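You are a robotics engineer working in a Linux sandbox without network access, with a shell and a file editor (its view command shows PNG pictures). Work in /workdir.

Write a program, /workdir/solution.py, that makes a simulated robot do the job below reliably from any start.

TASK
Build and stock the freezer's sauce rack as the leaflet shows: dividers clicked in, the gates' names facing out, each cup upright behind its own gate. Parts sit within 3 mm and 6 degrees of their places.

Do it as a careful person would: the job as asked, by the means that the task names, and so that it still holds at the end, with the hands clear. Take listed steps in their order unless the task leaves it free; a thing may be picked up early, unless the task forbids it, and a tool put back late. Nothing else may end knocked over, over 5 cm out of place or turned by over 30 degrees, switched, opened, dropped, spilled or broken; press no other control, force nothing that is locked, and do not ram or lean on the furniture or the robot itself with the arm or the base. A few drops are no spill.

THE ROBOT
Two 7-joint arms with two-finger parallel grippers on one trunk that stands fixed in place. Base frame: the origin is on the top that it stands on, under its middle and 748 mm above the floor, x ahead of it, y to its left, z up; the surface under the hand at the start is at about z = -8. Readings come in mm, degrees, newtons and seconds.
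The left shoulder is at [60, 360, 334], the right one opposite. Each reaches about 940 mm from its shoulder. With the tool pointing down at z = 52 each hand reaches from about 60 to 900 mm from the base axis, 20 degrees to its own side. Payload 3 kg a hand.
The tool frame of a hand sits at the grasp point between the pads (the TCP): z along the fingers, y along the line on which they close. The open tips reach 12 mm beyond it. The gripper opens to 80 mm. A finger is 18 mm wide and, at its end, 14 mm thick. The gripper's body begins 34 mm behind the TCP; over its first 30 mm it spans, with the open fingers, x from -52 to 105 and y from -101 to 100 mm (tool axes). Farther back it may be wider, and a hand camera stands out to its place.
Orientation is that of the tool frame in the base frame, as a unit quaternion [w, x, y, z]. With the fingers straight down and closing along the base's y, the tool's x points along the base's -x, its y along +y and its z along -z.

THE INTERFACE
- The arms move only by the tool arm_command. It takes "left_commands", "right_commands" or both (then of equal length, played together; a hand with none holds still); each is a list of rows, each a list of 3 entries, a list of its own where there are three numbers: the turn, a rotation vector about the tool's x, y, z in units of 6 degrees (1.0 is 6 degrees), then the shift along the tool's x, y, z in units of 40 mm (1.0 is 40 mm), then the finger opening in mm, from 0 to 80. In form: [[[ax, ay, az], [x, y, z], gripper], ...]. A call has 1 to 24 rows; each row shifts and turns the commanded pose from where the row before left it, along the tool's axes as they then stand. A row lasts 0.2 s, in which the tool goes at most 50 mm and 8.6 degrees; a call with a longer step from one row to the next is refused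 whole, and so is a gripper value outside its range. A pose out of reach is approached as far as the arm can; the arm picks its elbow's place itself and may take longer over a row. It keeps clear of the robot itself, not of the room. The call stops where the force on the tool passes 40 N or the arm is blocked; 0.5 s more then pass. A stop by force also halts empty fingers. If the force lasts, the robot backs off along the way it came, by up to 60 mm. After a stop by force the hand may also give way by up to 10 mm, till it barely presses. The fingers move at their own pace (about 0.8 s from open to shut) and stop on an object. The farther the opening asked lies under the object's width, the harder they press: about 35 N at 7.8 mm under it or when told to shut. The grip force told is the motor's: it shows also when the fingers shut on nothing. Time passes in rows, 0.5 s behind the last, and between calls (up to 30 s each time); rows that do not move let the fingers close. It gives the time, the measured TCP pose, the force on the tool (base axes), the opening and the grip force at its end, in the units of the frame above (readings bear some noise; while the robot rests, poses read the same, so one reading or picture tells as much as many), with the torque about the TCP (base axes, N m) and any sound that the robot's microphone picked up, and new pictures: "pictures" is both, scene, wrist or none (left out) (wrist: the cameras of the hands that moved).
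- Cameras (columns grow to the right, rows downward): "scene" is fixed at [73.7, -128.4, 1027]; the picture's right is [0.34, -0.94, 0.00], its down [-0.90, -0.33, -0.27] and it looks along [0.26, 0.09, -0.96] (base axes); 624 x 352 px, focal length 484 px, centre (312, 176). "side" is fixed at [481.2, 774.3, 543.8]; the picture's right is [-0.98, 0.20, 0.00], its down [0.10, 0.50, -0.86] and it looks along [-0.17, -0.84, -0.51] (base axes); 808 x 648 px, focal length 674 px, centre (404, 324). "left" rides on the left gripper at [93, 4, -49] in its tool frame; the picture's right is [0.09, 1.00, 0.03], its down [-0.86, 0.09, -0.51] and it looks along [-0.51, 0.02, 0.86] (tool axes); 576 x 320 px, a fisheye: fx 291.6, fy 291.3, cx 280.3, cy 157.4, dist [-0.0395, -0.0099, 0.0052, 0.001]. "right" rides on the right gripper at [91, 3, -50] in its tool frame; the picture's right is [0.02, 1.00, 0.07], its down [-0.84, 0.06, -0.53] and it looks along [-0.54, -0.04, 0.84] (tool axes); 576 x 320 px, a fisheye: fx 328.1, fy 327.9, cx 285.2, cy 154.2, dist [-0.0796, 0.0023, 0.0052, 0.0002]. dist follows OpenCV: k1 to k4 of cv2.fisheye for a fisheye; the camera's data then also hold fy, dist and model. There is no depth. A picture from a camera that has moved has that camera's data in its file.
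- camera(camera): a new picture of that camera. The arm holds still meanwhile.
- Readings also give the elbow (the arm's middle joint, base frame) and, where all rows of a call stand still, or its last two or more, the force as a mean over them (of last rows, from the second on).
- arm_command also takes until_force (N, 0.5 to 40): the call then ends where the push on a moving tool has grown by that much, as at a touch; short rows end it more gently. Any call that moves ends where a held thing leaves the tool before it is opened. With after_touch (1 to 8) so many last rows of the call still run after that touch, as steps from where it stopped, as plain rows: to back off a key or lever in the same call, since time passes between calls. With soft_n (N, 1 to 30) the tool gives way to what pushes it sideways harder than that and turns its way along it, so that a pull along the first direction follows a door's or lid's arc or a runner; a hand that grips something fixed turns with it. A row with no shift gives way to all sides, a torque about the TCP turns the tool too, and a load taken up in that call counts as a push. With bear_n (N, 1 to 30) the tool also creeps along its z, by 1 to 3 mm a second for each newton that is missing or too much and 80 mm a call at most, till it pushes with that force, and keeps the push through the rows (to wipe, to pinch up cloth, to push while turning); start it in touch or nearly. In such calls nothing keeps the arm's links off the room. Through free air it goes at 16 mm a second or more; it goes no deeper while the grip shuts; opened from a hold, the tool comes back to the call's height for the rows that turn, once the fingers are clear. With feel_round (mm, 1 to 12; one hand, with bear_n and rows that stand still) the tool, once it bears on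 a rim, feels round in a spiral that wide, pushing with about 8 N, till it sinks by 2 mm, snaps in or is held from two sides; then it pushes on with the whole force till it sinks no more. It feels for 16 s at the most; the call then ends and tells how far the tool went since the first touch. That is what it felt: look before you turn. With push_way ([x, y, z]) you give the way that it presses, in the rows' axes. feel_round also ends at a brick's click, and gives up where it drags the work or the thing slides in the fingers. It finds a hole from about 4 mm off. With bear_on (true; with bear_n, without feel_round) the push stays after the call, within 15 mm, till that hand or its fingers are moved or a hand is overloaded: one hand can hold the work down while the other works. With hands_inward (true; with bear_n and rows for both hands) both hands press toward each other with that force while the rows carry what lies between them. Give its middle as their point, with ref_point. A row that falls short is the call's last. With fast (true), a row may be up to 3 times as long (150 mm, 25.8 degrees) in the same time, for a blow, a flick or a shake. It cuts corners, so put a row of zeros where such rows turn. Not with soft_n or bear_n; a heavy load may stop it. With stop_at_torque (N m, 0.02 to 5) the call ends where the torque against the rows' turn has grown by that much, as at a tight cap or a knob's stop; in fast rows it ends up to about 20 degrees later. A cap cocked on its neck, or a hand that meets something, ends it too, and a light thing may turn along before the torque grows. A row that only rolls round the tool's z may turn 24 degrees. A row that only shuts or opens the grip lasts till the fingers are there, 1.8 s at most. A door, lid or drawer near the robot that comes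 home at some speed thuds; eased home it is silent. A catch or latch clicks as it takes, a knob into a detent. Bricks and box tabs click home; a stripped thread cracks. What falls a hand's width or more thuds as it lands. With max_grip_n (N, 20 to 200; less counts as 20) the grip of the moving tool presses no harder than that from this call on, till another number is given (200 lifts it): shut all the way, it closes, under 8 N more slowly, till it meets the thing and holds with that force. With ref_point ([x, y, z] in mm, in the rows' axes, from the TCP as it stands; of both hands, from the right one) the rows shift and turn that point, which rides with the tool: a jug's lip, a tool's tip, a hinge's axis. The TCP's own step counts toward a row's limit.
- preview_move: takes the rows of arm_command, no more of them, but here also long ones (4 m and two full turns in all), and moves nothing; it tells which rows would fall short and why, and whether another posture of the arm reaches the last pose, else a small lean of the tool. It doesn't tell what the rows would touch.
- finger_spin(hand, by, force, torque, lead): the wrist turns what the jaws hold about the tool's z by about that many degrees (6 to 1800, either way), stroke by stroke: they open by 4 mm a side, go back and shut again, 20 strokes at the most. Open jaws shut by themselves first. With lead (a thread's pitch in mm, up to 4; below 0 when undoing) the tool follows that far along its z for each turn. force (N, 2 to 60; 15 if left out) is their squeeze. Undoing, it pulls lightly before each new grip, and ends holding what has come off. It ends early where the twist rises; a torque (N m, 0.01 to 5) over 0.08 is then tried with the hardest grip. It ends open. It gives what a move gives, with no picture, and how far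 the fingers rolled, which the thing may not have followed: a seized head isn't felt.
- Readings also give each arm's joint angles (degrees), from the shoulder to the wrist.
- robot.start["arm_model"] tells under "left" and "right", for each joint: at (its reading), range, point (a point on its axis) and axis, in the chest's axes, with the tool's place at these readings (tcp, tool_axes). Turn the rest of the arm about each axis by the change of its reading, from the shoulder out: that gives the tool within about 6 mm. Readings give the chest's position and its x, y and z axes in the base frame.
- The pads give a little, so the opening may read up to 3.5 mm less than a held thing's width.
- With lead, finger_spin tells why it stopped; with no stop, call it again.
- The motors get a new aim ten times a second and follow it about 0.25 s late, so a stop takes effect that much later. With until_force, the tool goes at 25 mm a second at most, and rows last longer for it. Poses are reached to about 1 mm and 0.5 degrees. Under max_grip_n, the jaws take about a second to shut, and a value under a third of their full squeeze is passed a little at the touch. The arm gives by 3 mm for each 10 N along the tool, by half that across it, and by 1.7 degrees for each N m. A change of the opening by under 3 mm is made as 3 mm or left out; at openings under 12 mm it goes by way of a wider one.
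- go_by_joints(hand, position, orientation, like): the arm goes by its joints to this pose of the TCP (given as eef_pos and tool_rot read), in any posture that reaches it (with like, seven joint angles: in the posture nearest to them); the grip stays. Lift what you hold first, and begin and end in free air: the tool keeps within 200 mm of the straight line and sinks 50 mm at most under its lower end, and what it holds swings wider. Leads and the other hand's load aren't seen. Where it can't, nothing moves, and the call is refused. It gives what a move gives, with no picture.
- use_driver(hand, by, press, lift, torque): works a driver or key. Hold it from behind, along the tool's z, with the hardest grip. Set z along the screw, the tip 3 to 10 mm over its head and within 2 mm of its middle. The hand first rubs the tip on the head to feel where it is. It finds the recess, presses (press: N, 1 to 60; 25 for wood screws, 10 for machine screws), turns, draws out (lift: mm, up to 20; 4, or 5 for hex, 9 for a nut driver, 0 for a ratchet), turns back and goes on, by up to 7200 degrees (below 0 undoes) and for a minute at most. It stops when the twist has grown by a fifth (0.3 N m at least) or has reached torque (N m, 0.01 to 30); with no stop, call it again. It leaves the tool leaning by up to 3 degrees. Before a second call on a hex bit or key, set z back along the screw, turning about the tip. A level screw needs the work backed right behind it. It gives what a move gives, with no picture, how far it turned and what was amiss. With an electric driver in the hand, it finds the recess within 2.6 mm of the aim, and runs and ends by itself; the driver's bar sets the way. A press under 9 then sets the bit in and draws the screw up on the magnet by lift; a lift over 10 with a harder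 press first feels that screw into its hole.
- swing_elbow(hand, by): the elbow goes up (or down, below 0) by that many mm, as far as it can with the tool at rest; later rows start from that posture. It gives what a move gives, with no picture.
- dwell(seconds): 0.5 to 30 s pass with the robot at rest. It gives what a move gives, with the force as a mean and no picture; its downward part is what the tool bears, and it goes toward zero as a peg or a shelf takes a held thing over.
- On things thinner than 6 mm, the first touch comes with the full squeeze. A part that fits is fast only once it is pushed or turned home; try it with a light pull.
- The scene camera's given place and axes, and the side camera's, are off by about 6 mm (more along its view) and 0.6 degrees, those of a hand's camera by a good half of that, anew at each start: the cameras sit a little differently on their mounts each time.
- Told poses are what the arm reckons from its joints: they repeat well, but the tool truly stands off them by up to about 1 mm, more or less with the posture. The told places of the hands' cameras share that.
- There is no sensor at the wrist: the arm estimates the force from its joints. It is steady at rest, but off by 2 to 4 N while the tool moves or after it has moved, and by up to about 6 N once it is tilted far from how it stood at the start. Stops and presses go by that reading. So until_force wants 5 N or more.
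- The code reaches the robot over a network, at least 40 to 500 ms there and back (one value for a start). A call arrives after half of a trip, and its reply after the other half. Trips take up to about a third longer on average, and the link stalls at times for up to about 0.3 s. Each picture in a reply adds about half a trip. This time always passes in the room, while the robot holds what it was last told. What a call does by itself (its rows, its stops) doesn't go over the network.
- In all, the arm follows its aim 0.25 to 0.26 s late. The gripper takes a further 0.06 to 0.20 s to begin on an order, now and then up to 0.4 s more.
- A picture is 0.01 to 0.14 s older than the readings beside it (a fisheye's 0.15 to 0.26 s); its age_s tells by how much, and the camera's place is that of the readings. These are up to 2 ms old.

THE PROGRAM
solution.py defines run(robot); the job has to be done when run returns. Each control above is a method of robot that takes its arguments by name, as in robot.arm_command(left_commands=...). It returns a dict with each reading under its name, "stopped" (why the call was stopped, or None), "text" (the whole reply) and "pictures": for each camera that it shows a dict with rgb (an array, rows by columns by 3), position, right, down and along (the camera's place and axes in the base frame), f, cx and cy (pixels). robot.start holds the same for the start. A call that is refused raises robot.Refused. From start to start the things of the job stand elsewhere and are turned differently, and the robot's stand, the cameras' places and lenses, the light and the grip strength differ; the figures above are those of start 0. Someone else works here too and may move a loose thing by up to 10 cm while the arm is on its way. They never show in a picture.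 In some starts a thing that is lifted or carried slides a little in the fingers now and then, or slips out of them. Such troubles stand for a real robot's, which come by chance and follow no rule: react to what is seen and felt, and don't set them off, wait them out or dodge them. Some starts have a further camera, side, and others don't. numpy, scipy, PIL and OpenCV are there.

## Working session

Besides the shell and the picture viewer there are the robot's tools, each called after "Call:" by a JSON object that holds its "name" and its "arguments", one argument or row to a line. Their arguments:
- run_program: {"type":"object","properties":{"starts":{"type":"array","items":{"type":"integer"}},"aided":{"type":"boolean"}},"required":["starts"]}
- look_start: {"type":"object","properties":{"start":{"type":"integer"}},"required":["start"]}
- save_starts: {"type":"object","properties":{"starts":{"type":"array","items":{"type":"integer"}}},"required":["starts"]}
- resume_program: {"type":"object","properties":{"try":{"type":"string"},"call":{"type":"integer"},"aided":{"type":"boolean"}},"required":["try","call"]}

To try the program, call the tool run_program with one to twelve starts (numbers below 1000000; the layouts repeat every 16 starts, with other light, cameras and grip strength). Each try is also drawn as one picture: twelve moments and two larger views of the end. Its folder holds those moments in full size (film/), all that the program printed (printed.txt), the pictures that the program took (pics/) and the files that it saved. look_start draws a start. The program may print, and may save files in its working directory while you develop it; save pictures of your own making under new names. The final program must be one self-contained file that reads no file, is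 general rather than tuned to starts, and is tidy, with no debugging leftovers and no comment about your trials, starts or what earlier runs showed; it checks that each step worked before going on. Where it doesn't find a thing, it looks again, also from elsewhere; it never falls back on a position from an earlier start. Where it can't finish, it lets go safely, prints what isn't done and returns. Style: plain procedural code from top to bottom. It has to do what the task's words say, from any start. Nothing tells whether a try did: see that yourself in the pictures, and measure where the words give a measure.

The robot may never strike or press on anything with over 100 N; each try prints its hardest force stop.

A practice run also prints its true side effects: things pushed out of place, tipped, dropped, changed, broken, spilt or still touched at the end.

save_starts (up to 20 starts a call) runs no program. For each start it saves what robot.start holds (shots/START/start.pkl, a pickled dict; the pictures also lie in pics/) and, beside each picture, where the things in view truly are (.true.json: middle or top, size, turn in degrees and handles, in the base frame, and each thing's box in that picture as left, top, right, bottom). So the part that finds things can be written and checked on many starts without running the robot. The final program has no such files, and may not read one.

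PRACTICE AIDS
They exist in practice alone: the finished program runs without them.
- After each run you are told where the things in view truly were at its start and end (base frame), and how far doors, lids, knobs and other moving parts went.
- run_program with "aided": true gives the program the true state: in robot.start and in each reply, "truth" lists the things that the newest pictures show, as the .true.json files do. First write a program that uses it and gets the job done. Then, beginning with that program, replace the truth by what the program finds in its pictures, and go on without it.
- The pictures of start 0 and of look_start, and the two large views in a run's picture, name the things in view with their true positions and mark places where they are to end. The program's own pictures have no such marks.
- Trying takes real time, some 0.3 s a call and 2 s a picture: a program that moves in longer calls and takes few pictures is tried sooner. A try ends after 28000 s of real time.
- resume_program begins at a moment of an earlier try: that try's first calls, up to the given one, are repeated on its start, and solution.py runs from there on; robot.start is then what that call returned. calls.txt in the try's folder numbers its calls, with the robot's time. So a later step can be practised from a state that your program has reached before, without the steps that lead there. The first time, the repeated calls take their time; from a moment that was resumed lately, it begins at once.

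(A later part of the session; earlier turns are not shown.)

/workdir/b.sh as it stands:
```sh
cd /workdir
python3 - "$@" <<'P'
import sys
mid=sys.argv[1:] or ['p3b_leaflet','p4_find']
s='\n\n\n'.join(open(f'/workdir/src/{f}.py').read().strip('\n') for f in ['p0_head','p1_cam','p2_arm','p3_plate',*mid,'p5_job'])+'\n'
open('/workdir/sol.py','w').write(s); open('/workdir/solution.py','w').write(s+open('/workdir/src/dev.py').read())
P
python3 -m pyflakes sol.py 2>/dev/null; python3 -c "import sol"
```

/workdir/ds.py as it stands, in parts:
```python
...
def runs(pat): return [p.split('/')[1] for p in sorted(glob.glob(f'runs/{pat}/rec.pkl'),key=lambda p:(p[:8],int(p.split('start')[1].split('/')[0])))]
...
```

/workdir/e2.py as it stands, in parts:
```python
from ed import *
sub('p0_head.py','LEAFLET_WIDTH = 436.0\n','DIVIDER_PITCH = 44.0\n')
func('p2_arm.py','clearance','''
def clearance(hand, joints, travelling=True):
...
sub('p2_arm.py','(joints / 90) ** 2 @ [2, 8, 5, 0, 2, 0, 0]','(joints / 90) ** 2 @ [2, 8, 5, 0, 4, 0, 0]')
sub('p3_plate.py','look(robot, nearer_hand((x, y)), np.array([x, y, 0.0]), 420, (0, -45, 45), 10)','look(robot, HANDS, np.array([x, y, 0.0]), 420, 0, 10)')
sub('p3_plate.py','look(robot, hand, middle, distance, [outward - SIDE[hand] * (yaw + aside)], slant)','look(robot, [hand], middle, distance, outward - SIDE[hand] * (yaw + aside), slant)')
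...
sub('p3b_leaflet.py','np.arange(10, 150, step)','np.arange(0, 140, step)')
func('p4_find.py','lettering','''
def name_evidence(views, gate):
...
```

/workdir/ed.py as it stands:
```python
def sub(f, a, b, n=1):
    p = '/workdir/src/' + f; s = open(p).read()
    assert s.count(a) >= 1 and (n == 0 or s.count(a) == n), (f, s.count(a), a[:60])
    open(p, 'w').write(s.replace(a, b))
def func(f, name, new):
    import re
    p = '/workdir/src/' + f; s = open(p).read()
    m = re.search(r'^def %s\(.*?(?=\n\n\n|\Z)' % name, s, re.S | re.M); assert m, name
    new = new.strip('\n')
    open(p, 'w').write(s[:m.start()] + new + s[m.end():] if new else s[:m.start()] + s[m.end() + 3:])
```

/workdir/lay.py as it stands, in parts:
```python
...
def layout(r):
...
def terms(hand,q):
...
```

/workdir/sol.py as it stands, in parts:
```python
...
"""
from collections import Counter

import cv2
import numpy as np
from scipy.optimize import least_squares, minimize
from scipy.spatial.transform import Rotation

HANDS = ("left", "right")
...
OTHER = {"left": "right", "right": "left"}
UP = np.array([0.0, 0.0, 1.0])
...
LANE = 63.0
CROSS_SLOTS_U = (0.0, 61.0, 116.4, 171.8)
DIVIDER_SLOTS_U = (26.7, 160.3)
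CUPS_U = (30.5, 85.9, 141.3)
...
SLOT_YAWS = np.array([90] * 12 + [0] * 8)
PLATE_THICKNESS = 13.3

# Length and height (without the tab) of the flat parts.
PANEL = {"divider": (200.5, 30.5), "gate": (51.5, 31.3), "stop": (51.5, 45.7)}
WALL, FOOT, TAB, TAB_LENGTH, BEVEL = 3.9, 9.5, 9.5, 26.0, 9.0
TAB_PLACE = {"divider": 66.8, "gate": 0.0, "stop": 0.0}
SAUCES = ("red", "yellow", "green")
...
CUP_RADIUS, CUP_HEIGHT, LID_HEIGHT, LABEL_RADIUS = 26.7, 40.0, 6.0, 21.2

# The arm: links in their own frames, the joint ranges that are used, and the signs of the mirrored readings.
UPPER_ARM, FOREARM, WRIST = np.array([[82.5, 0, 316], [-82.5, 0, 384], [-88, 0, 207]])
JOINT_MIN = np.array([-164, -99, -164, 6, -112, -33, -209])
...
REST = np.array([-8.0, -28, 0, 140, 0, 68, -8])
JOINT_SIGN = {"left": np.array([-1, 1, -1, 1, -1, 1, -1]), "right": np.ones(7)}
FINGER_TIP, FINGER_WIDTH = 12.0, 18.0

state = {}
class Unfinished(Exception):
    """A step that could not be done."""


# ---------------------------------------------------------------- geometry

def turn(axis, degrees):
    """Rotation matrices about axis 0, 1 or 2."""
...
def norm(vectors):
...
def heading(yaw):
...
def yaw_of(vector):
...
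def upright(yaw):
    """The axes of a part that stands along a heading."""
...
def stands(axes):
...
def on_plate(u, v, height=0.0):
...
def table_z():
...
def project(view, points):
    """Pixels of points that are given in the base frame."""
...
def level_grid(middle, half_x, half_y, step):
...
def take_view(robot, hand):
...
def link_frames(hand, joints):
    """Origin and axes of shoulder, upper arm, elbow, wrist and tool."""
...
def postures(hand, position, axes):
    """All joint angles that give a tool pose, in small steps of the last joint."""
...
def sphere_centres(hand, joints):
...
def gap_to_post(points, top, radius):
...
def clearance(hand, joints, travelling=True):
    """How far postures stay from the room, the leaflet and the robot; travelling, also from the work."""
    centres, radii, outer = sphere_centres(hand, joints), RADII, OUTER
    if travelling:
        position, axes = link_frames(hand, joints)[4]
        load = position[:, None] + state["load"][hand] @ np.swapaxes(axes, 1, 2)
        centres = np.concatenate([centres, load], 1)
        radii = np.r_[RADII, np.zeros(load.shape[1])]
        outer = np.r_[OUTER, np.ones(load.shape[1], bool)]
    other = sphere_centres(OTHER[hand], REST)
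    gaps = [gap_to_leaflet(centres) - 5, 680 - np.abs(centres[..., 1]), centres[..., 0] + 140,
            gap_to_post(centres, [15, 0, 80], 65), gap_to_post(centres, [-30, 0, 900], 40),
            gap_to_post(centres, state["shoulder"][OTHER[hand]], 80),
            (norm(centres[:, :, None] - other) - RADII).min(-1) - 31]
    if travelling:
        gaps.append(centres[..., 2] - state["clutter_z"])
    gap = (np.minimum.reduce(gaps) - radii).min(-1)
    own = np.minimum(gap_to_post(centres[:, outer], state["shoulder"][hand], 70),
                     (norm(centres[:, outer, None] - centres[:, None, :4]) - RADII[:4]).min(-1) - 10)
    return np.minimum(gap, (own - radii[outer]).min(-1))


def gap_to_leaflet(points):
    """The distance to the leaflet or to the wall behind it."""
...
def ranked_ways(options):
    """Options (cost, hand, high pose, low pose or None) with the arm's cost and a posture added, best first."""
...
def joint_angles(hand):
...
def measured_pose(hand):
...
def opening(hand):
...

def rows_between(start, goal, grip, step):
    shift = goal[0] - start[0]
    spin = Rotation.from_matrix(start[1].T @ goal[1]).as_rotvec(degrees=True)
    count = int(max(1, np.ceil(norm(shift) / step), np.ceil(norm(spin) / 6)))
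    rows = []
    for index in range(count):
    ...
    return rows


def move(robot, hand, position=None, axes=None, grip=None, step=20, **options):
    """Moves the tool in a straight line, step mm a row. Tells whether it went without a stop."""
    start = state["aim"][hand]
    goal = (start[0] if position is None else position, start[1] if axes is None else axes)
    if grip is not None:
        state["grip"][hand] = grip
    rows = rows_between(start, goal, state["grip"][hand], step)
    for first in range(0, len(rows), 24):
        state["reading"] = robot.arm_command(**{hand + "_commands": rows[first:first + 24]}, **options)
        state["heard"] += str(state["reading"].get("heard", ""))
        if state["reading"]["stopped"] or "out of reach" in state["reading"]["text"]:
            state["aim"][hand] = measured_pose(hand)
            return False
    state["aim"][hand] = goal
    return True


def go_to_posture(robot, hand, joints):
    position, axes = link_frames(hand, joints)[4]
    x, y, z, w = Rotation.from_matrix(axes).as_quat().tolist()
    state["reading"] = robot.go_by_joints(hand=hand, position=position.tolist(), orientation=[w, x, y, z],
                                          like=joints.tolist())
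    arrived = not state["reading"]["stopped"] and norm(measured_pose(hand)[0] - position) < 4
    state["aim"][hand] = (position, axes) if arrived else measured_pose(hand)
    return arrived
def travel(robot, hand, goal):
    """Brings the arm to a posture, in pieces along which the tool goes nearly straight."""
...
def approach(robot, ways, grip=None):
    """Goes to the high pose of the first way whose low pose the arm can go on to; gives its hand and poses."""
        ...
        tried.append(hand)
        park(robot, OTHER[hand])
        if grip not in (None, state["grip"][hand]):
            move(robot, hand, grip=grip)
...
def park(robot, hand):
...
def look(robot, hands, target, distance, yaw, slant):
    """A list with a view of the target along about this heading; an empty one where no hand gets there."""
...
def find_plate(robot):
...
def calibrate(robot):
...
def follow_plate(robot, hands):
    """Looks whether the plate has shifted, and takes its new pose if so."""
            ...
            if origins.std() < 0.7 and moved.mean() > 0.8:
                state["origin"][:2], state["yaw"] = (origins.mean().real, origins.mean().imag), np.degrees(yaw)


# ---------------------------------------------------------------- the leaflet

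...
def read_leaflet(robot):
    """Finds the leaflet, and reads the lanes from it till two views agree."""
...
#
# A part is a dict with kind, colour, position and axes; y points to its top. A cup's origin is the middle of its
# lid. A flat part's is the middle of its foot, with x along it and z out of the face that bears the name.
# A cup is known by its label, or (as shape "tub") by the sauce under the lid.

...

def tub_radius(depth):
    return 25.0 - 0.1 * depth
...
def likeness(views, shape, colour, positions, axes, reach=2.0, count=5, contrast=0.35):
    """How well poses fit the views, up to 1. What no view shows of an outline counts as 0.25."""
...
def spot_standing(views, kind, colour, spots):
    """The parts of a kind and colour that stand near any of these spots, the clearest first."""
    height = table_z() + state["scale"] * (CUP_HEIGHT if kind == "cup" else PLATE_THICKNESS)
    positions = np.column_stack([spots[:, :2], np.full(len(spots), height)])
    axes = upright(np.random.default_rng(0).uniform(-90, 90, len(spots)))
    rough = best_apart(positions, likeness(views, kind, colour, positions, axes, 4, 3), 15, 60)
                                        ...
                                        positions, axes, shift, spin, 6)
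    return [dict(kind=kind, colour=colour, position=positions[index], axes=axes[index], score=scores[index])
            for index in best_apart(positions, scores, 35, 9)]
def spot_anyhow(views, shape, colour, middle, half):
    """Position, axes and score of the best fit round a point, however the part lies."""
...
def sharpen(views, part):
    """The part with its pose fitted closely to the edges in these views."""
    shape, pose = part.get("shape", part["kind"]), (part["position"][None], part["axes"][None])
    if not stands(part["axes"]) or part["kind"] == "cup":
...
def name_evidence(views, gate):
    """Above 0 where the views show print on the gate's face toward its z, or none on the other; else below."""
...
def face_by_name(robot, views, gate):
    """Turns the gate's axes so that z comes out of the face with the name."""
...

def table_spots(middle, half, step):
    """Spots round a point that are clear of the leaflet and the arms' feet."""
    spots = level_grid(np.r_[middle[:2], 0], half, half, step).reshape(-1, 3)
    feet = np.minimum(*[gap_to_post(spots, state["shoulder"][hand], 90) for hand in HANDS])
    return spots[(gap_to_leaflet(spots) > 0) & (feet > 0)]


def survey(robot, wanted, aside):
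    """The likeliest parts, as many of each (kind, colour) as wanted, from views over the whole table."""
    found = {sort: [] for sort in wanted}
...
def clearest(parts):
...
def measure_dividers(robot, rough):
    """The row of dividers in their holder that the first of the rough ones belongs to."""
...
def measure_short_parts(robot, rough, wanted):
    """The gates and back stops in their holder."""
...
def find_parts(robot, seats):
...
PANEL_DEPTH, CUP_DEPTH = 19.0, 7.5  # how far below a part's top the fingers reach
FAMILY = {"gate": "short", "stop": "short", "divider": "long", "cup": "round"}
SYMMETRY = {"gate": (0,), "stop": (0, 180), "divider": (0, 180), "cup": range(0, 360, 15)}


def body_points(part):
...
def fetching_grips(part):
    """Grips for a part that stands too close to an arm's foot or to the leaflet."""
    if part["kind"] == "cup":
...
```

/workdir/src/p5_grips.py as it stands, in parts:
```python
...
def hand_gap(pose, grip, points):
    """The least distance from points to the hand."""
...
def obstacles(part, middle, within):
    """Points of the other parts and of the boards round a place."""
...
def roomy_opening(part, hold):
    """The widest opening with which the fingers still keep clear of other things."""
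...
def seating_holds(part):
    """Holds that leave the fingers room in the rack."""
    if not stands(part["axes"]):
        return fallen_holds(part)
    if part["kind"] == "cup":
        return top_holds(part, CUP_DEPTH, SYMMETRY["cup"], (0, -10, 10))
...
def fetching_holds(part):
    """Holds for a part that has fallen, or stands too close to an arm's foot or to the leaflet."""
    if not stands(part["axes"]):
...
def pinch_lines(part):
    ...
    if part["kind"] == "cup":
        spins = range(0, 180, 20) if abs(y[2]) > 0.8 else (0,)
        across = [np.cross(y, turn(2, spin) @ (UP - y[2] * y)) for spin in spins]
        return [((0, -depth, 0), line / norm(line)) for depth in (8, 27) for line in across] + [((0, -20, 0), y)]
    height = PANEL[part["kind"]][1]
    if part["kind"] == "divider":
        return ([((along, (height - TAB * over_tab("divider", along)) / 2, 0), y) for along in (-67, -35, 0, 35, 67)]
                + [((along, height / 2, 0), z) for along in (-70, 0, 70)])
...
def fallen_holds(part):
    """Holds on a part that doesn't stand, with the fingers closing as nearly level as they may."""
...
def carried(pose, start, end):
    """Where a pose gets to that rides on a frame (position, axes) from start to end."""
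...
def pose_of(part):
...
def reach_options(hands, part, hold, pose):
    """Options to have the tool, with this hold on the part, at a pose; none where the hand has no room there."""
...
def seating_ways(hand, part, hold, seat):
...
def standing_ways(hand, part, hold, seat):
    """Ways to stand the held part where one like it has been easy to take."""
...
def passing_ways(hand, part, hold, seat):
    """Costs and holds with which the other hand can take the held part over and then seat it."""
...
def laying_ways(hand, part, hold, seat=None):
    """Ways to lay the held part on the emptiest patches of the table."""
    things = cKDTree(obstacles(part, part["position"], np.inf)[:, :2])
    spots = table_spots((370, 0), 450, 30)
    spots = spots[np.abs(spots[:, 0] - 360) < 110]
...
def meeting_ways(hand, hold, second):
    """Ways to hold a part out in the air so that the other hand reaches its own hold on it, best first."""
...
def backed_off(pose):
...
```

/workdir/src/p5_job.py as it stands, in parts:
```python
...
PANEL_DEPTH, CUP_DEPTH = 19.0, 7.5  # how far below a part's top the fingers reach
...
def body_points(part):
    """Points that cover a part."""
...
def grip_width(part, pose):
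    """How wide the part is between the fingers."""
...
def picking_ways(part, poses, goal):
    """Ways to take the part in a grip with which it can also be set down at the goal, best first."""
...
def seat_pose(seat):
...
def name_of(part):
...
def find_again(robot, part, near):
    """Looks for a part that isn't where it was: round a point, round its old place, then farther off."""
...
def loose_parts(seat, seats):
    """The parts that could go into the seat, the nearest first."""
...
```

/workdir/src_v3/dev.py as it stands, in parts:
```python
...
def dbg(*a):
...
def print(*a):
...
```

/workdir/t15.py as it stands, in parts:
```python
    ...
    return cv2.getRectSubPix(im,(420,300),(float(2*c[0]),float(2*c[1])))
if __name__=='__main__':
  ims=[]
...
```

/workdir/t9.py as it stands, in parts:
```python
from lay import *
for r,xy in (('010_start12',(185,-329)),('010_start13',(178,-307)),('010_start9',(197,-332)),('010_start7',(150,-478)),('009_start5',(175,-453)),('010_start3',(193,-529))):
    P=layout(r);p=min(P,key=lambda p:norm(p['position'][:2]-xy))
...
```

```bash
cd /workdir && cat > src/p6_job.py <<'E'
# ---------------------------------------------------------------- picking up

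def rise(robot, hand, height):
    for _ in range(3):
        position = state["aim"][hand][0]
        if position[2] < height:
            move(robot, hand, np.r_[position[:2], height], step=15)


def close_on(robot, hand, part, hold):
    """Shuts the fingers; tells whether they have met something as wide as the part."""
    move(robot, hand, grip=0, max_grip_n=20 if part["kind"] == "cup" else 200)
    return as_wide(opening(hand), grip_width(part, hold))


def count_held(hand, part, hold):
    points = (body_points(part) - hold[0]) @ hold[1]
    corners = points[(points @ (np.indices((2, 2, 2)).reshape(3, 8) - 0.5)).argmax(0)]
    state["held"] = dict(hand=hand, part=part, hold=hold, width=opening(hand), corners=corners)


def held():
    return state["held"]["hand"], state["held"]["part"], state["held"]["hold"]


def let_go(robot, hand):
    if is_holding(hand):
        state["held"] = None
    move(robot, hand, grip=np.clip(opening(hand) + 6, LEAST_OPENING, 80))


def measure_cup(robot, hand, cup, heights):
    """Looks at the cup under the hand from these heights, and corrects its position."""
    views = []
    for height in heights:
        move(robot, hand, np.r_[state["aim"][hand][0][:2], height])
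        views.append(take_view(robot, hand))
        spots = level_grid(cup["position"] - state["scale"] * CUP_HEIGHT * UP, 6, 6, 2).reshape(-1, 3)
        seen = spot_standing(views, "cup", cup["colour"], spots)[0]
        if seen["score"] < 0.42 or norm(seen["position"] - cup["position"]) > 8:
            raise Lost(hand)
    cup["position"] = sharpen(views, seen)["position"]


def pick_up(robot, part, hand, above, hold):
    """Takes the part that the hand stands over, and lifts it."""
    move(robot, hand, grip=roomy_opening(part, hold))
    if part["kind"] == "cup" and stands(part["axes"]):
        offset = hold[0] - part["position"]
        measure_cup(robot, hand, part, (above[0][2], hold[0][2] + 22))
        hold = (part["position"] + offset, hold[1])
    if part["kind"] == "cup" or stands(part["axes"]):
        move(robot, hand, hold[0], step=5, until_force=9)
    elif move(robot, hand, hold[0] + 8 * UP, step=5, until_force=9):
        if not move(robot, hand, hold[0] - 8 * UP, step=1.2, until_force=6):
            move(robot, hand, measured_pose(hand)[0] + 0.5 * UP)
        hold = (np.r_[hold[0][:2], min(hold[0][2], measured_pose(hand)[0][2])], hold[1])
    if measured_pose(hand)[0][2] > hold[0][2] + 5 or not close_on(robot, hand, part, hold):
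        raise Lost(hand)
    count_held(hand, part, hold)
    move(robot, hand, hold[0] + 15 * UP, step=4)
    rise(robot, hand, above[0][2])


def hand_over(robot, seat):
    """Passes the held part to the other hand, in a hold that suits the seat. Tells whether that worked."""
    giver, part, hold = held()
    taker = OTHER[giver]
    for _, second in passing_ways(giver, part, hold, seat):
        if not approach(robot, meeting_ways(giver, hold, second)):
            break
        taking = carried(second, hold, measured_pose(giver))
        wide = min(80, grip_width(part, second) + PASSING_ROOM)
        if not approach(robot, ranked_ways([(0, taker, backed_off(taking), None)]), wide):
            break
        if move(robot, taker, *taking, step=5, until_force=10) and close_on(robot, taker, part, second):
            count_held(taker, part, second)
        free = OTHER[state["held"]["hand"]]
        let_go(robot, free)
        move(robot, free, *backed_off(state["aim"][free]), step=10)
        park(robot, free)
    return is_holding(taker)


# ---------------------------------------------------------------- setting down

def lower_till_touch(robot, hand, spot, clear_z):
    """Goes over the spot, at clear_z at least, and down to it; gives the height at which the held part bears."""
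    if "snap" not in state["heard"]:
        rise(robot, hand, clear_z)
        move(robot, hand, np.r_[spot[:2], state["aim"][hand][0][2]])
        move(robot, hand, spot, step=3.5, until_force=8)
    return measured_pose(hand)[0][2]


def feel_into_slots(robot, hand, home, yaw, tries):
    """Lowers the held part at its place, then at places round it, till its tabs sink into the slots."""
    tab = state["scale"] * TAB
    first = lower_till_touch(robot, hand, home, home[2])
    if first < home[2] + tab / 2:
        return True
    # The part may have slid in the fingers, so the height of the top is felt beside the slots.
    inward = np.sign((on_plate(90, 0) - home) @ heading(yaw + 90)) * heading(yaw + 90)
    top = lower_till_touch(robot, hand, home + 5 * inward, first + tab + 4)
    offsets = [(along, across, 0) for along in np.arange(-6, 6.1, 2) for across in (0, -1.4, 1.4, -2.8, 2.8)]
    for offset in sorted(offsets, key=lambda offset: np.hypot(offset[0], 2 * offset[1]))[:tries]:
        height = lower_till_touch(robot, hand, home + turn(2, yaw) @ offset, top + 5)
        if height < top - tab / 2 or "snap" in state["heard"]:
            return True
    return False


def press_home(robot, hand, click):
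    """Presses the held part down; where it is to click, ever harder till it does."""
    bearing = measured_pose(hand)[0]
    for push in (7, 9.5, 11.5) if click else (4,):
        move(robot, hand, bearing - push * UP, step=1.5)
        if "snap" in state["heard"]:
            break
    move(robot, hand, measured_pose(hand)[0] - UP, step=3)
    return not click or "snap" in state["heard"]


def feel_cup_down(robot, hand, home):
    """Lowers the held cup; where it bears early, on a neighbour's rim or a wall, a little beside its place."""
    height = lower_till_touch(robot, hand, home - UP, home[2])
    for yaw in (0, 180, 90, 270):
        if height > home[2] + 3:
            height = lower_till_touch(robot, hand, home - UP + 1.5 * heading(state["yaw"] + yaw), height + 4)
    return height < home[2] + CUP_DEPTH


def set_down(robot, ways, tries, click=False):
    """Stands the held part where one of the ways ends and, once it sits there, lets go. Tells whether it did."""
    hand, part, hold = held()
    chosen = approach(robot, ways)
    if not chosen:
        return False
    _, above, home = chosen
    position, axes = carried(pose_of(part), hold, home)
    state["heard"] = ""
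    if part["kind"] == "cup":
        sits = feel_cup_down(robot, hand, home[0])
    else:
        sits = feel_into_slots(robot, hand, home[0], yaw_of(axes[:, 0]), tries) and press_home(robot, hand, click)
    if sits:
        let_go(robot, hand)
        part.update(position=position, axes=axes, shape=part["kind"])
        if part["kind"] == "cup":
            measure_cup(robot, hand, part, (home[0][2] + 22, above[0][2]))
    rise(robot, hand, above[0][2])
    return sits


def lay_down(robot):
    """Lays the held part on the table; where there is no way to an empty patch, on what lies under it."""
    hand = state["held"]["hand"]
    approach(robot, laying_ways(*held()))
    move(robot, hand, np.r_[state["aim"][hand][0][:2], table_z()], step=3, until_force=7)
    let_go(robot, hand)
    rise(robot, hand, state["clutter_z"] + 60)


# ---------------------------------------------------------------- the job

def plan_seats(lanes):
    """Where the parts go on the plate, in the leaflet's order."""
    lanes = [(sauce, count, v * LANE) for (sauce, count), v in zip(lanes, (1, 0, -1))]
    seats = [("divider", "white", np.mean(DIVIDER_SLOTS_U), v * LANE) for v in (-1.5, -0.5, 0.5, 1.5)]
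    seats += [("gate", sauce, 0, v) for sauce, _, v in lanes]
    seats += [("stop", "black", CROSS_SLOTS_U[count], v) for _, count, v in lanes]
    seats += [("cup", sauce, u, v) for sauce, count, v in sorted(lanes, key=lambda lane: lane[1])
              for u in CUPS_U[:count]]
    return [dict(kind=kind, colour=colour, u=u, v=v, part=None, leeway=1.8) for kind, colour, u, v in seats]


def seat_held_part(robot, seat):
    """Tries to put the held part into the seat, looking for the plate again where it doesn't go in at once."""
    hand, part, hold = held()
    for tries in (9, 25):
        ways = seating_ways(hand, part, hold, seat)
        if not ways:
            break
        if set_down(robot, ways, tries, part["kind"] == "divider"):
            if norm(part["position"] - seat_pose(seat)[0]) < seat["leeway"]:
                seat["part"] = part
            seat["leeway"] += 0.4
            return True
        follow_plate(robot, [hand])
    return False


def bring(robot, part, seat, holds, onward_ways):
    """Takes the part, and brings it into the seat or else a step nearer to it. Tells whether there was a way to try."""
    chosen = approach(robot, picking_ways(part, holds(part), onward_ways, seat))
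    if not chosen:
        return False
    place = pose_of(part)
    try:
        pick_up(robot, part, *chosen)
        if onward_ways is seating_ways and stands(place[1]) and not on_board(place[0], state["boards"][0]):
            state["handy_places"].append((part["kind"], place))
        if onward_ways is passing_ways:
            hand_over(robot, seat)
        if not (seat_held_part(robot, seat) or set_down(robot, standing_ways(*held(), seat), 25)):
            hand = state["held"]["hand"]
            lay_down(robot)
            find_again(robot, part, measured_pose(hand)[0])
    except Lost as lost:
        hand = lost.args[0]
        let_go(robot, hand)
        rise(robot, hand, state["clutter_z"] + 60)
        find_again(robot, part, measured_pose(hand)[0])
    return True


def next_steps(stage):
    """What could be done for the stage's empty seats, the most promising first."""
    pairs = [(part, seat) for seat in stage if not seat["part"]
             for part in sorted(loose_parts(), key=lambda part: norm(part["position"] - seat_pose(seat)[0]))
             if name_of(part) == name_of(seat)]
    standing = [pair for pair in pairs if stands(pair[0]["axes"])]
    fallen = [pair for pair in pairs if not stands(pair[0]["axes"])]
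    return ([(*pair, fallen_holds, ways) for pair in fallen
             for ways in (seating_ways, passing_ways, standing_ways, laying_ways)]
            + [(*pair, seating_holds, seating_ways) for pair in standing]
            + [(*pair, fetching_holds, standing_ways) for pair in standing])


def check_seats(robot, seats):
    """Looks at the rack; a part that doesn't show in its seat, or a gate whose name faces in, counts as loose again."""
    follow_plate(robot, HANDS)
    views = [view for v, yaw in ((LANE, -20), (-LANE, 20))
             for view in look(robot, HANDS, on_plate(50, v / 2, 15), 240, state["yaw"] + yaw, 35)]
    for seat in seats:
        part = seat["part"]
        position, axes = seat_pose(seat)
        if likeness(views, seat["kind"], seat["colour"], position[None], axes[None])[0] < 0.15:
            seat["part"] = None
            find_again(robot, part, position)
            if norm(part["position"] - position) < 3 and stands(part["axes"]):
                seat["part"] = part
        elif seat["kind"] == "gate" and name_evidence(views, part) < -0.4:
            seat["part"], part["axes"] = None, axes @ turn(1, 180)


def fill_seats(robot, kind):
    stage = [seat for seat in state["seats"] if seat["kind"] == kind]
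    for _ in range(len(stage) + 20):
        if all(seat["part"] for seat in stage):
            check_seats(robot, stage)
        if all(seat["part"] for seat in stage):
            return
        if not any(bring(robot, *step) for step in next_steps(stage)):
            raise Unfinished(f"a {kind} is out of reach")
    raise Unfinished(f"the {kind}s don't go into place")


def begin(robot):
    start = robot.start
    state.clear()
    state.update(reading=start, heard="", held=None, clutter_z=80.0, leaflet=(np.array([450.0, 0, 0]), 0.0, 1.05, 450),
                 seats=[], boards=[], handy_places=[], mount={}, aim={}, grip={}, shoulder={}, camera_on_tool={})
    for hand in HANDS:
        position, axes = state["aim"][hand] = measured_pose(hand)
        picture = start["pictures"][hand]
        state["camera_on_tool"][hand] = ((picture["position"] - position) @ axes, picture["along"] @ axes)
        state["shoulder"][hand] = np.add(start["chest position"], start["arm_model"][hand]["point"][0])
        state["mount"][hand], state["grip"][hand] = np.zeros(6), 80
    for hand in HANDS:
        position = state["aim"][hand][0]
        move(robot, hand, np.array([min(position[0], 540), position[1], 380]), step=40)
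    park(robot, "right")


def do_job(robot):
    begin(robot)
    state["seats"] = plan_seats(read_leaflet(robot))
    find_plate(robot)
    calibrate(robot)
    find_parts(robot)
    for kind in ("divider", "gate", "stop", "cup"):
        fill_seats(robot, kind)


def run(robot):
    try:
        do_job(robot)
    except (Unfinished, robot.Refused) as reason:
        missing = ", ".join(name_of(seat) for seat in state["seats"] if not seat["part"])
        print(f"Not done: {reason}. Not in the rack: {missing or 'all parts'}.")
    with suppress(Unfinished, Lost, robot.Refused):
        if state["held"]:
            lay_down(robot)
        for hand in HANDS:
            park(robot, hand)
E
rm src/p5_job.py; sed -i "s/'p5_job'/'p5_grips','p6_job'/" b.sh
```

```text
(no output)
```

```bash
cd /workdir && python3 - <<'E'
from ed import *
# head
sub('p0_head.py','from collections import Counter\n','from collections import Counter\nfrom contextlib import suppress\nfrom itertools import product\n')
sub('p0_head.py','from scipy.spatial.transform','from scipy.spatial import cKDTree\nfrom scipy.spatial.transform')
sub('p0_head.py','PLATE_THICKNESS = 13.3\n','''
# The boards: the plate, and the holders in which the dividers and the short parts come.
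PLATE_THICKNESS = 13.3
PLATE_SIZE, LONG_HOLDER_SIZE, SHORT_HOLDER_SIZE = (212, 212), (192, 162), (220, 96)
''')
sub('p0_head.py','''
# The arm: links''','''FAMILY = {"gate": "short", "stop": "short", "divider": "long", "cup": "round"}
SYMMETRY = {"gate": (0,), "stop": (0, 180), "divider": (0, 180), "cup": range(0, 360, 15)}

# The arm: links''')
sub('p0_head.py','FINGER_TIP, FINGER_WIDTH = 12.0, 18.0\n','''FINGER_TIP, FINGER_WIDTH, LEAST_OPENING = 12.0, 18.0, 12.0

# How far below a part's top the fingers reach, and how much wider than the part they open to take it over.
PANEL_DEPTH, CUP_DEPTH, PASSING_ROOM = 23.0, 7.5, 18.0
''')
sub('p0_head.py','''    """A step that could not be done."""
''','''    """A step that could not be done."""


class Lost(Exception):
    """The part isn't in or under the hand that is named."""
''')
s=open('src/p0_head.py').read().rstrip('\n')+'''


# ---------------------------------------------------------------- parts, seats and boards
#
# A part is a dict with kind, colour, position and axes; y points to its top. A cup's origin is the middle of its
# lid. A flat part's is the middle of its foot, with x along it and z out of the face that bears the name.
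# A board is the middle of its top, its yaw and its size.

def name_of(part):
    return f"{part['colour']} {part['kind']}"


def pose_of(part):
    return part["position"], part["axes"]


def tub_radius(depth):
    return 25.0 - 0.1 * depth


def over_tab(kind, x):
    return np.abs(np.abs(x) - TAB_PLACE[kind]) < TAB_LENGTH / 2


def body_points(part):
    """Points that cover a part."""
    if part["kind"] == "cup":
        profile = [(radius, -depth, 0) for depth in (0, CUP_HEIGHT) for radius in (6, 14, 21)]
        profile += [(CUP_RADIUS if depth <= LID_HEIGHT else tub_radius(depth), -depth, 0) for depth in (0, 6, 15, 27)]
        points = (profile @ turn(1, np.arange(0, 360, 15))).reshape(-1, 3)
    else:
        length, height = PANEL[part["kind"]]
        x, y, z = np.meshgrid(np.linspace(-length / 2, length / 2, round(length / 5)),
                              np.r_[-TAB, np.linspace(0, height, 6)], (-WALL / 2, WALL / 2))
        points = np.stack([x, y, z], -1)[(y >= 0) | over_tab(part["kind"], x)]
    return part["position"] + state["scale"] * points @ part["axes"].T


def seat_pose(seat):
    return (on_plate(seat["u"], seat["v"], CUP_HEIGHT * (seat["kind"] == "cup")),
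            upright(state["yaw"] - 90 * (seat["kind"] != "divider")))


def loose_parts():
    return [part for part in state["parts"] if not any(seat["part"] is part for seat in state["seats"])]


def on_board(points, board):
    middle, yaw, size = board
    return (np.abs((points - middle) @ turn(2, yaw))[..., :2] < state["scale"] * np.array(size) / 2).all(-1)


def board_points():
    """Points that cover the boards, a little under their tops."""
    unit = level_grid(np.zeros(3), 0.5, 0.5, 0.05).reshape(-1, 3)
    return np.vstack([middle - 4 * UP + state["scale"] * (unit * (*size, 0)) @ turn(2, yaw).T
                      for middle, yaw, size in state["boards"]])
'''
open('src/p0_head.py','w').write(s)
func('p5_grips.py','pose_of','')
sub('p5_grips.py','''    if not stands(part["axes"]):
        return fallen_holds(part)
''','',2)
sub('p5_grips.py','that has fallen, or stands too','that stands too')
sub('p5_grips.py','''        spins = range(0, 180, 20) if abs(y[2]) > 0.8 else (0,)
        across = [np.cross(y, turn(2, spin) @ (UP - y[2] * y)) for spin in spins]
''','''        across = np.cross(y, heading(np.arange(0, 180, 30)) if abs(y[2]) > 0.8 else [UP])
''')
# arm
sub('p2_arm.py','''    if travelling:
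        position, axes = link_frames(hand, joints)[4]
        load = position[:, None] + state["load"][hand] @ np.swapaxes(axes, 1, 2)''','''    if travelling and is_holding(hand):
        position, axes = link_frames(hand, joints)[4]
        load = position[:, None] + state["held"]["corners"] @ np.swapaxes(axes, 1, 2)''')
sub('p2_arm.py','other = sphere_centres(OTHER[hand], REST)','other = sphere_centres(OTHER[hand], joint_angles(OTHER[hand]) if is_holding(OTHER[hand]) and state["offering"] else REST)')
sub('p2_arm.py','''def rows_between(''','''def is_holding(hand):
    return bool(state["held"]) and state["held"]["hand"] == hand


def as_wide(measured, width):
    return abs(measured - width) < min(6, 0.7 * width)


def note_reply(hand, reply, aim):
    """Keeps a move's readings, and makes sure that a held part is still there. Tells whether the move went through."""
    state["reading"] = reply
    state["heard"] += str(reply.get("heard", ""))
    through = not reply["stopped"] and "out of reach" not in reply["text"]
    state["aim"][hand] = aim if through else measured_pose(hand)
    for holder in filter(is_holding, HANDS):
        if not as_wide(opening(holder), state["held"]["width"]) or "left the tool" in reply["text"]:
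            state["held"] = None
            raise Lost(holder)
    return through


def rows_between(''')
func('p2_arm.py','move','''
def move(robot, hand, position=None, axes=None, grip=None, step=20, **options):
    """Moves the tool in a straight line, step mm a row. Tells whether it went without a stop."""
    start = state["aim"][hand]
    goal = (start[0] if position is None else position, start[1] if axes is None else axes)
    if grip is not None:
        state["grip"][hand] = grip
    rows = rows_between(start, goal, state["grip"][hand], step)
    return all(note_reply(hand, robot.arm_command(**{hand + "_commands": rows[first:first + 24]}, **options), goal)
               for first in range(0, len(rows), 24))
''')
func('p2_arm.py','go_to_posture','''
def go_to_posture(robot, hand, joints):
    position, axes = link_frames(hand, joints)[4]
    x, y, z, w = Rotation.from_matrix(axes).as_quat().tolist()
    reply = robot.go_by_joints(hand=hand, position=position.tolist(), orientation=[w, x, y, z], like=joints.tolist())
    return note_reply(hand, reply, (position, axes))
''')
sub('p2_arm.py','''        park(robot, OTHER[hand])
        if grip''','''        if not is_holding(OTHER[hand]):
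            park(robot, OTHER[hand])
        if grip''')
sub('p2_arm.py','joint_angles(OTHER[hand]) if is_holding(OTHER[hand]) and state["offering"] else REST)','waiting_posture(OTHER[hand]))')
sub('p2_arm.py','''        if not is_holding(OTHER[hand]):
            park(robot, OTHER[hand])
''','''        park(robot, OTHER[hand])
''')
func('p2_arm.py','park','''
def waiting_posture(hand):
    """Where an arm stays while the other one moves: at rest, unless it holds a part out to it."""
    return state["held"].get("offer", REST) if is_holding(hand) else REST


def park(robot, hand):
    if np.abs(joint_angles(hand) - waiting_posture(hand)).max() > 5 and not travel(robot, hand, waiting_posture(hand)):
        raise Unfinished(f"the {hand} arm can't get out of the way")
''')
func('p6_job.py','hand_over','''
def hand_over(robot, seat):
    """Passes the held part to the other hand, in a hold that suits the seat, if that hand gets hold of it."""
    giver, part, hold = held()
    taker = OTHER[giver]
    ways = passing_ways(giver, part, hold, seat)
    if not (ways and approach(robot, meeting_ways(giver, hold, ways[0][1]))):
        return
    second = ways[0][1]
    taking = carried(second, hold, measured_pose(giver))
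    wide = min(80, grip_width(part, second) + PASSING_ROOM)
    state["held"]["offer"] = joint_angles(giver)
    if approach(robot, ranked_ways([(0, taker, backed_off(taking), None)]), wide):
        try:
            if move(robot, taker, *taking, step=5, until_force=10) and close_on(robot, taker, part, second):
                count_held(taker, part, second)
        finally:
            free = giver if is_holding(taker) else taker
            with suppress(Lost):
                let_go(robot, free)
            with suppress(Lost):
                move(robot, free, *backed_off(state["aim"][free]), step=10)
            park(robot, free)
    if not state["held"]:
        raise Lost(OTHER[free])
    state["held"].pop("offer", None)
''')
# find
sub('p4_find.py','''# A part is a dict with kind, colour, position and axes; y points to its top. A cup's origin is the middle of its
# lid. A flat part's is the middle of its foot, with x along it and z out of the face that bears the name.
''','')
func('p4_find.py','tub_radius','');func('p4_find.py','over_tab','')
sub('p4_find.py','''    height = table_z() + state["scale"] * (CUP_HEIGHT if kind == "cup" else PLATE_THICKNESS)
    positions = np.column_stack([spots[:, :2], np.full(len(spots), height)])
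''','''    positions = spots + state["scale"] * CUP_HEIGHT * UP
    if kind != "cup":
        positions[:, 2] = state["origin"][2]
''')
sub('p4_find.py','return [dict(kind=kind, colour=colour, position','return [dict(kind=kind, shape=kind, colour=colour, position')
sub('p4_find.py','part.get("shape", part["kind"])','part["shape"]')
func('p4_find.py','table_spots','''
def table_spots(middle, half, step):
    """Spots on the table and the boards round a point that are clear of the leaflet and the arms' feet."""
    spots = level_grid(np.r_[middle[:2], table_z()], half, half, step).reshape(-1, 3)
    for board in state["boards"]:
        spots[on_board(spots, board), 2] = board[0][2]
    feet = np.minimum(*[gap_to_post(spots, state["shoulder"][hand], 90) for hand in HANDS])
    return spots[(gap_to_leaflet(spots) > 0) & (feet > 0)]
''')
func('p4_find.py','find_parts','''
def find_parts(robot):
    wanted = Counter((seat["kind"], seat["colour"]) for seat in state["seats"])
    for aside in (0, 90, -90):
        rough = survey(robot, wanted, aside)
        short = measure_short_parts(robot, [part for part in rough if FAMILY[part["kind"]] == "short"], wanted)
        long = measure_dividers(robot, [part for part in rough if part["kind"] == "divider"])
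        state["parts"] = short + long + [part for part in rough if part["kind"] == "cup" and part["score"] > 0.5]
        if len(state["parts"]) == len(state["seats"]):
            state["boards"] = [(on_plate(np.mean(DIVIDER_SLOTS_U), 0), state["yaw"], PLATE_SIZE)]
            for parts, size in ((short, SHORT_HOLDER_SIZE), (long, LONG_HOLDER_SIZE)):
                middle = np.mean([part["position"] for part in parts], 0)
                state["boards"].append((middle, yaw_of(clearest(parts)[0]["axes"][:, 0]), size))
            return
    raise Unfinished("not all parts were found")


def hide_parts(view, parts):
    """The view with these parts counted as not in the picture."""
    clear = view["clear"].copy()
    for part in parts:
        hull = cv2.convexHull(project(view, body_points(part)).round().astype(np.int32))
        cv2.fillConvexPoly(clear, hull, 0)
    return dict(view, clear=clear)


def spot_lost(views, part, middle, half):
    """The best fit for the part round a point, standing or not, that isn't one of the other parts."""
    kind, colour = part["kind"], part["colour"]
    views = [hide_parts(view, [other for other in state["parts"] if other is not part]) for view in views]
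    fits = [dict(fit, score=fit["score"] + 0.08)
            for fit in spot_standing(views, kind, colour, table_spots(middle, half, half / 100))[:1]]
    fits += [dict(part, **spot_anyhow(views, shape, colour, middle, half))
             for shape in (("cup", "tub") if kind == "cup" else (kind,))]
    return sharpen(views, clearest(fits)[0])


def find_again(robot, part, near):
    """Looks for a part that isn't where it was: round a point, then ever farther off."""
    farther = level_grid(np.array([340.0, 0, 0]), 90, 360, 180).reshape(-1, 3)
    for middle in (near, *sorted(farther, key=lambda spot: norm(spot - near))):
        for distance, half, least in ((330, 160, 0.45), (210, 45, 0.55)):
            middle = np.r_[middle[:2], table_z() + 15]
            outward = yaw_of(middle - state["shoulder"]["left" if middle[1] > 0 else "right"])
            views = [view for yaw, slant in ((0, 0), (-65, 25), (65, 25))
                     for view in look(robot, HANDS, middle, distance, outward + yaw, slant)]
            seen = len(views) > 1 and len(table_spots(middle, half, 5)) and spot_lost(views, part, middle, half)
            dbg("SEEN", seen and (name_of(seen), seen["shape"], seen["position"], seen["axes"][:, 1], seen["score"]))
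            if not seen or seen["score"] < least:
                break
            middle = body_points(seen).mean(0)
        else:
            part.update(seen)
            if part["kind"] == "gate":
                face_by_name(robot, views, part)
            return
    raise Unfinished(f"a {name_of(part)} was lost")
''')
sub('p3_plate.py','''                state["origin"][:2], state["yaw"] = (origins.mean().real, origins.mean().imag), np.degrees(yaw)
''','''                state["origin"][:2], state["yaw"] = (origins.mean().real, origins.mean().imag), np.degrees(yaw)
                for seat in filter(lambda seat: seat["part"], state["seats"]):
                    seat["part"]["position"], seat["part"]["axes"] = seat_pose(seat)
''')
E
./b.sh; wc -l sol.py
```

```text
1556 sol.py
```

```bash
cd /workdir && cat > t2.py <<'E'
from lay import *
import time,sys,sol
def setup(r):
    P=layout(r);state.update(held=None,handy_places=[],seats=plan_seats([('red',3),('yellow',1),('green',2)]))
    state["boards"] = [(on_plate(np.mean(DIVIDER_SLOTS_U), 0), state["yaw"], PLATE_SIZE)]
    for f,size in (('short',SHORT_HOLDER_SIZE),('long',LONG_HOLDER_SIZE)):
        Q=[p for p in P if FAMILY[p['kind']]==f];state['boards'].append((np.mean([p['position'] for p in Q],0),yaw_of(Q[0]['axes'][:,0]),size))
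    return P
def rep(tag,p,W):
    c,h,hi,lo,q=W[0];print(f"{tag}{p['kind'][0]}{h[0].upper()}{c:.0f}"+(f"/{np.degrees(np.arccos(-lo[1][2,2]))*np.sign(-lo[1][2,0]):.0f}" if lo[1][2,2]>-.999 else ''),end=' ',flush=True)
def step(stage,quiet=False):
    for p,s,holds,on in next_steps(stage):
        W=picking_ways(p,holds(p),on,s)
        if W:
            if not quiet: rep('' if on is seating_ways else on.__name__[:4].upper(),p,W)
            if on is seating_ways and stands(p['axes']): state['handy_places'].append((p['kind'],pose_of(p)))
            if on in(seating_ways,passing_ways): s['part']=p;p['position'],p['axes']=seat_pose(s)
            else: p['position'],p['axes']=carried(pose_of(p),W[0][3],on(W[0][1],p,W[0][3],s)[0][3])
            return True
    print('NONE',[(p['kind'],p['position'][:2]) for p,*_ in next_steps(stage)][:1],end=' ')
if __name__=='__main__':
  for r in sys.argv[1:] or runs('010*')+['009_start0','009_start5']+['013_start%d'%i for i in(10,11,14,15)]:
    P=setup(r);print(r[9:],end=': ');t0=time.time()
    for kind in ('divider','gate','stop','cup'):
        stage=[s for s in state['seats'] if s['kind']==kind]
        for _ in range(12):
            if all(s['part'] for s in stage) or not step(stage):break
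    print('t',round(time.time()-t0))
E
(timeout 550 python3 t2.py 010_start{1,2,3,4,6,7,8,9} > v/o1.txt 2>&1 & timeout 550 python3 t2.py 010_start{12,13} 009_start{0,5} 013_start{10,11,14,15} > v/o2.txt 2>&1; wait); cat v/o1.txt v/o2.txt | cut -c1-240
```

```text
1: dR9 dR10 dR12 dR23 gR9 gR5 STANgR27 gR8 sR6 sR5 sR4 cL33 cL39 cL68/10 cL44 cL33 cL41 t 14
2: dR9 dR13 dR27 dR57/-10 gR6 gR13 gR5 sR5 sR4 STANsR4 STANsR6 STANsR6 STANsR6 STANsR6 STANsR6 STANsR6 STANsR6 STANsR6 STANsR6 cL35 cL39 cL35 cR40 cL43 cL36 t 19
3: dL7 dL7 dL7 dR10 gR5 gR17 gR59/-10 sR9 sL19 sR16 cL39 cL72/10 cL52/10 cL59/10 STANcR73/-35 cL40 STANcR75/-35 cL39 t 13
4: dR9 dR10 dR16 dR45 gR5 gR5 STANgR44 gR6 sR6 sR8 sR4 cR28 cL48 cL97/10 cR36 cL33 cR46/-10 t 12
6: dR9 dR10 dR16 dR36 gR5 gR5 gR5 sR7 sR5 sR4 cL36 cL39 cL43 cL37 cR28 cL31 t 13
7: dR17 dR8 dR9 dR10 gR7 gR14 gL18 sR13 sR4 sR4 cR87/-10 cL61/10 cL57/10 cL43 cL76/10 STANcR105/-45 cR87/-10 t 10
8: dR7 dR8 dR10 dR18 gR5 gR7 gL15 sR5 sR4 sR11 cR29 cL44 cL58/10 cL62/10 cR82/-10 STANcL98/-35 cR29 t 13
9: dR9 dR12 dL16 dL10 gR5 gR23 STANgR13 gR5 sR5 sR5 sR5 cL81/10 cL36 cL31 cL37 cL33 cL63/10 t 12
12: dR9 dR10 dR12 dL30 gR6 gR13 gR11 sR5 sR5 sR4 cL32 cL41 cL35 cL39 cL68/10 STANcL64/18 cL32 t 14
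13: dR9 dR9 dR13 dR23 gR6 gR6 STANgR3 gL14 sR5 sR4 sR4 cL68/10 cL41 cL49/10 cR27 cR26 STANcL70/18 cL69/10 t 15
0: dR6 dR25 dR8 dR10 gR37/-10 gR5 gR10 sR5 sR11 STANsR3 sR14 cL40 cL37 cL65/10 cR37 cL41 cR45/-10 t 15
5: dR8 dL24 dL6 dL6 gR7 gR26 gR51/-10 sR30/8 sR10 sR5 cL60/10 cL58/10 cR75/-10 cL41 cL36 STANcR105/-45 cL59/10 t 14
10: dL8 dR8 dR9 dR11 gR5 gR14 STANgL33 gR8 sR12 sR5 sR4 cL36 cR69/-10 cL32 cL29 cL35 STANcR99/-45 STANcL13 STANcL13 STANcL13 STANcL13 STANcL13 STANcL13 t 42
11: dR9 dR9 dR11 dR15 gR13 gR7 gL10 sR13 sR10 sR7 cL35 cR83/-10 cR52/-10 cR64/-10 cL41 cL94/10 t 9
14: dR7 dR8 dR10 dR15 gR13 gR9 STANgR34 gL12 sR5 sR6 sR4 cL31 cR36 cL39 cL56/10 cR53/-10 STANcL71/18 cL30 t 14
15: dL7 dL12 dL20 dL24 gR5 gR37/-10 gR6 sR7 sR4 sR9 cL36 cL38 cL92/10 cL39 cL35 cR37 t 11
```

```bash
cd /workdir && cat > t17.py <<'E'
from t2 import *
for r,K,n in (('010_start2','stop',2),('013_start10','cup',6)):
    P=setup(r);print(r,state['scale'],len(P))
    for kind in ('divider','gate','stop','cup'):
        stage=[s for s in state['seats'] if s['kind']==kind]
        for _ in range(n if kind==K else 12):
            if all(s['part'] for s in stage) or not step(stage,True):break
        if kind==K:break
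    print([(name_of(p),p['position']) for p in loose_parts() if p['kind']!='cup' or K=='cup'])
    p,s,*_=next_steps(stage)[0];print(s['u'],s['v'],seat_pose(s)[0])
    q=dict(p,position=seat_pose(s)[0],axes=seat_pose(s)[1])
    print([round(float(hand_gap(h,grip_width(q,h)+6,obstacles(p,h[0],150))),1) for h in seating_holds(q)][:36])
    print([(w[1],round(w[0])) for w in ranked_ways([o for h in seating_holds(p) for o in reach_options(HANDS,p,h,h)])][:9])
E
python3 t17.py
```

```text
010_start2 0.9937150106957543 16
[('black stop', array([ 538. , -285. ,   12.2]))]
171.8 63.0 [402.6 153.3  12.2]
[20.4, 19.5, 16.3, 19.6, 20.4, 19.5, 18.9, 19.6]
[('right', 2), ('right', 2), ('right', 10), ('right', 12), ('right', 12), ('right', 12), ('left', 20), ('right', 23), ('right', 23)]
013_start10 1.0462538927679217 16
[('yellow cup', array([ 370. , -282. ,   40.4]))]
30.5 0.0 [296.5 -28.9  54.3]
[0.0, 0.0, 0.0, 0.0, 0.0, 0.0, 0.0, 0.0, 0.0, 0.0, 0.0, 0.0, 0.0, 0.0, 0.0, 0.0, 0.0, 0.0, 0.0, 0.0, 0.0, 0.0, 0.0, 0.0, 0.0, 0.0, 0.0, 0.0, 0.0, 0.0, 0.0, 0.0, 0.0, 0.0, 0.0, 0.0]
[('left', 11), ('left', 11), ('left', 11), ('left', 11), ('left', 11), ('left', 11), ('left', 11), ('left', 11), ('left', 11)]
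```

```bash
cd /workdir && python3 - <<'E'
from ed import *
func('p6_job.py','next_steps','''
def next_steps(stage):
    """What could be done for the stage's empty seats: for fallen parts first, then seat by seat."""
    rescues, steps = [], []
    for seat in stage:
        parts = [part for part in loose_parts() if name_of(part) == name_of(seat) and not seat["part"]]
        parts.sort(key=lambda part: norm(part["position"] - seat_pose(seat)[0]))
        rescues += [(part, seat, fallen_holds, ways) for part in parts if not stands(part["axes"])
                    for ways in (seating_ways, passing_ways, standing_ways, laying_ways)]
        steps += [(part, seat, *plan) for plan in ((seating_holds, seating_ways), (fetching_holds, standing_ways))
                  for part in parts if stands(part["axes"])]
    return rescues + steps
''')
sub('p6_job.py','key=lambda lane: lane[1])','key=lambda lane: abs(lane[2]))')
E
./b.sh; cat > t17.py <<'E'
from t2 import *
from itertools import permutations
P=setup('010_start2')
p=[p for p in P if p['kind']=='stop'][0];s=state['seats'][7];q=dict(p,position=seat_pose(s)[0],axes=seat_pose(s)[1]);print(state['leaflet'],state['yaw'])
print([(name_of(o),o['position']) for o in P if norm(body_points(q)[:,None,:2]-body_points(o)[:,:2]).min()<14])
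for h in seating_holds(q):
    for hand in HANDS:
        J=postures(hand,*h)
        if len(J): c=clearance(hand,J,False);print(hand,round(c.max()),terms(hand,J[c.argmax()]),end=' | ')
    print()
for sc in (0.94,1.06):
  state['scale']=sc
  for cnt in permutations((1,2,3)):
    S=plan_seats(list(zip(SAUCES,cnt)));state['parts']=[];out=[]
    for s in S:
        q=dict(s,position=seat_pose(s)[0],axes=seat_pose(s)[1])
        G=np.array([hand_gap(h,grip_width(q,h)+6,obstacles(q,h[0],150)) for h in seating_holds(q)]);state['parts'].append(q)
        if s['kind']=='cup': out.append(f'{G.max():.0f}({(G[::3]>1).sum()})')
    print(sc,cnt,*out)
E
python3 t17.py
```

```text
(array([465.5, 114.3,   0. ]), np.float64(10.93168995435386), np.float64(1.0484936840551777), np.int64(400)) 6.762697033957293
[]
left -2 leaf[16]=-2 | right -2 leaf[20]=-2 | 
left -1 leaf[16]=-1 pole[5]=24 | right -1 leaf[20]=-1 | 
left -1 leaf[16]=-1 | right -1 leaf[20]=-1 | 
left -2 leaf[16]=-2 | right -2 leaf[20]=-2 | 
left -2 leaf[20]=-2 | right -2 leaf[16]=-2 | 
left -3 leaf[20]=-3 | right -3 leaf[16]=-3 | 
left -4 leaf[20]=-4 | right -4 leaf[16]=-4 | 
left -1 leaf[20]=-1 | right -1 leaf[16]=-1 | 
0.94 (1, 2, 3) 2(10) 2(8) 0(0) 1(0) 2(4) 2(8)
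0.94 (1, 3, 2) 2(10) 2(10) 2(8) 0(0) 1(0) 0(0)
0.94 (2, 1, 3) 2(10) 1(0) 2(8) 1(0) 2(10) 2(10)
0.94 (2, 3, 1) 2(10) 2(10) 2(8) 1(0) 0(0) 0(0)
0.94 (3, 1, 2) 2(10) 1(0) 2(10) 2(10) 1(0) 2(8)
0.94 (3, 2, 1) 2(10) 2(8) 1(0) 2(4) 2(8) 0(0)
1.06 (1, 2, 3) 3(24) 3(10) 0(0) 3(14) 3(4) 3(10)
1.06 (1, 3, 2) 3(24) 3(14) 3(10) 0(0) 3(14) 0(0)
1.06 (2, 1, 3) 3(10) 3(14) 3(10) 3(14) 3(14) 3(10)
1.06 (2, 3, 1) 3(24) 3(14) 3(10) 3(14) 0(0) 0(0)
1.06 (3, 1, 2) 3(10) 3(14) 3(14) 3(10) 3(14) 3(10)
1.06 (3, 2, 1) 3(24) 3(10) 3(14) 3(4) 3(10) 0(0)
```

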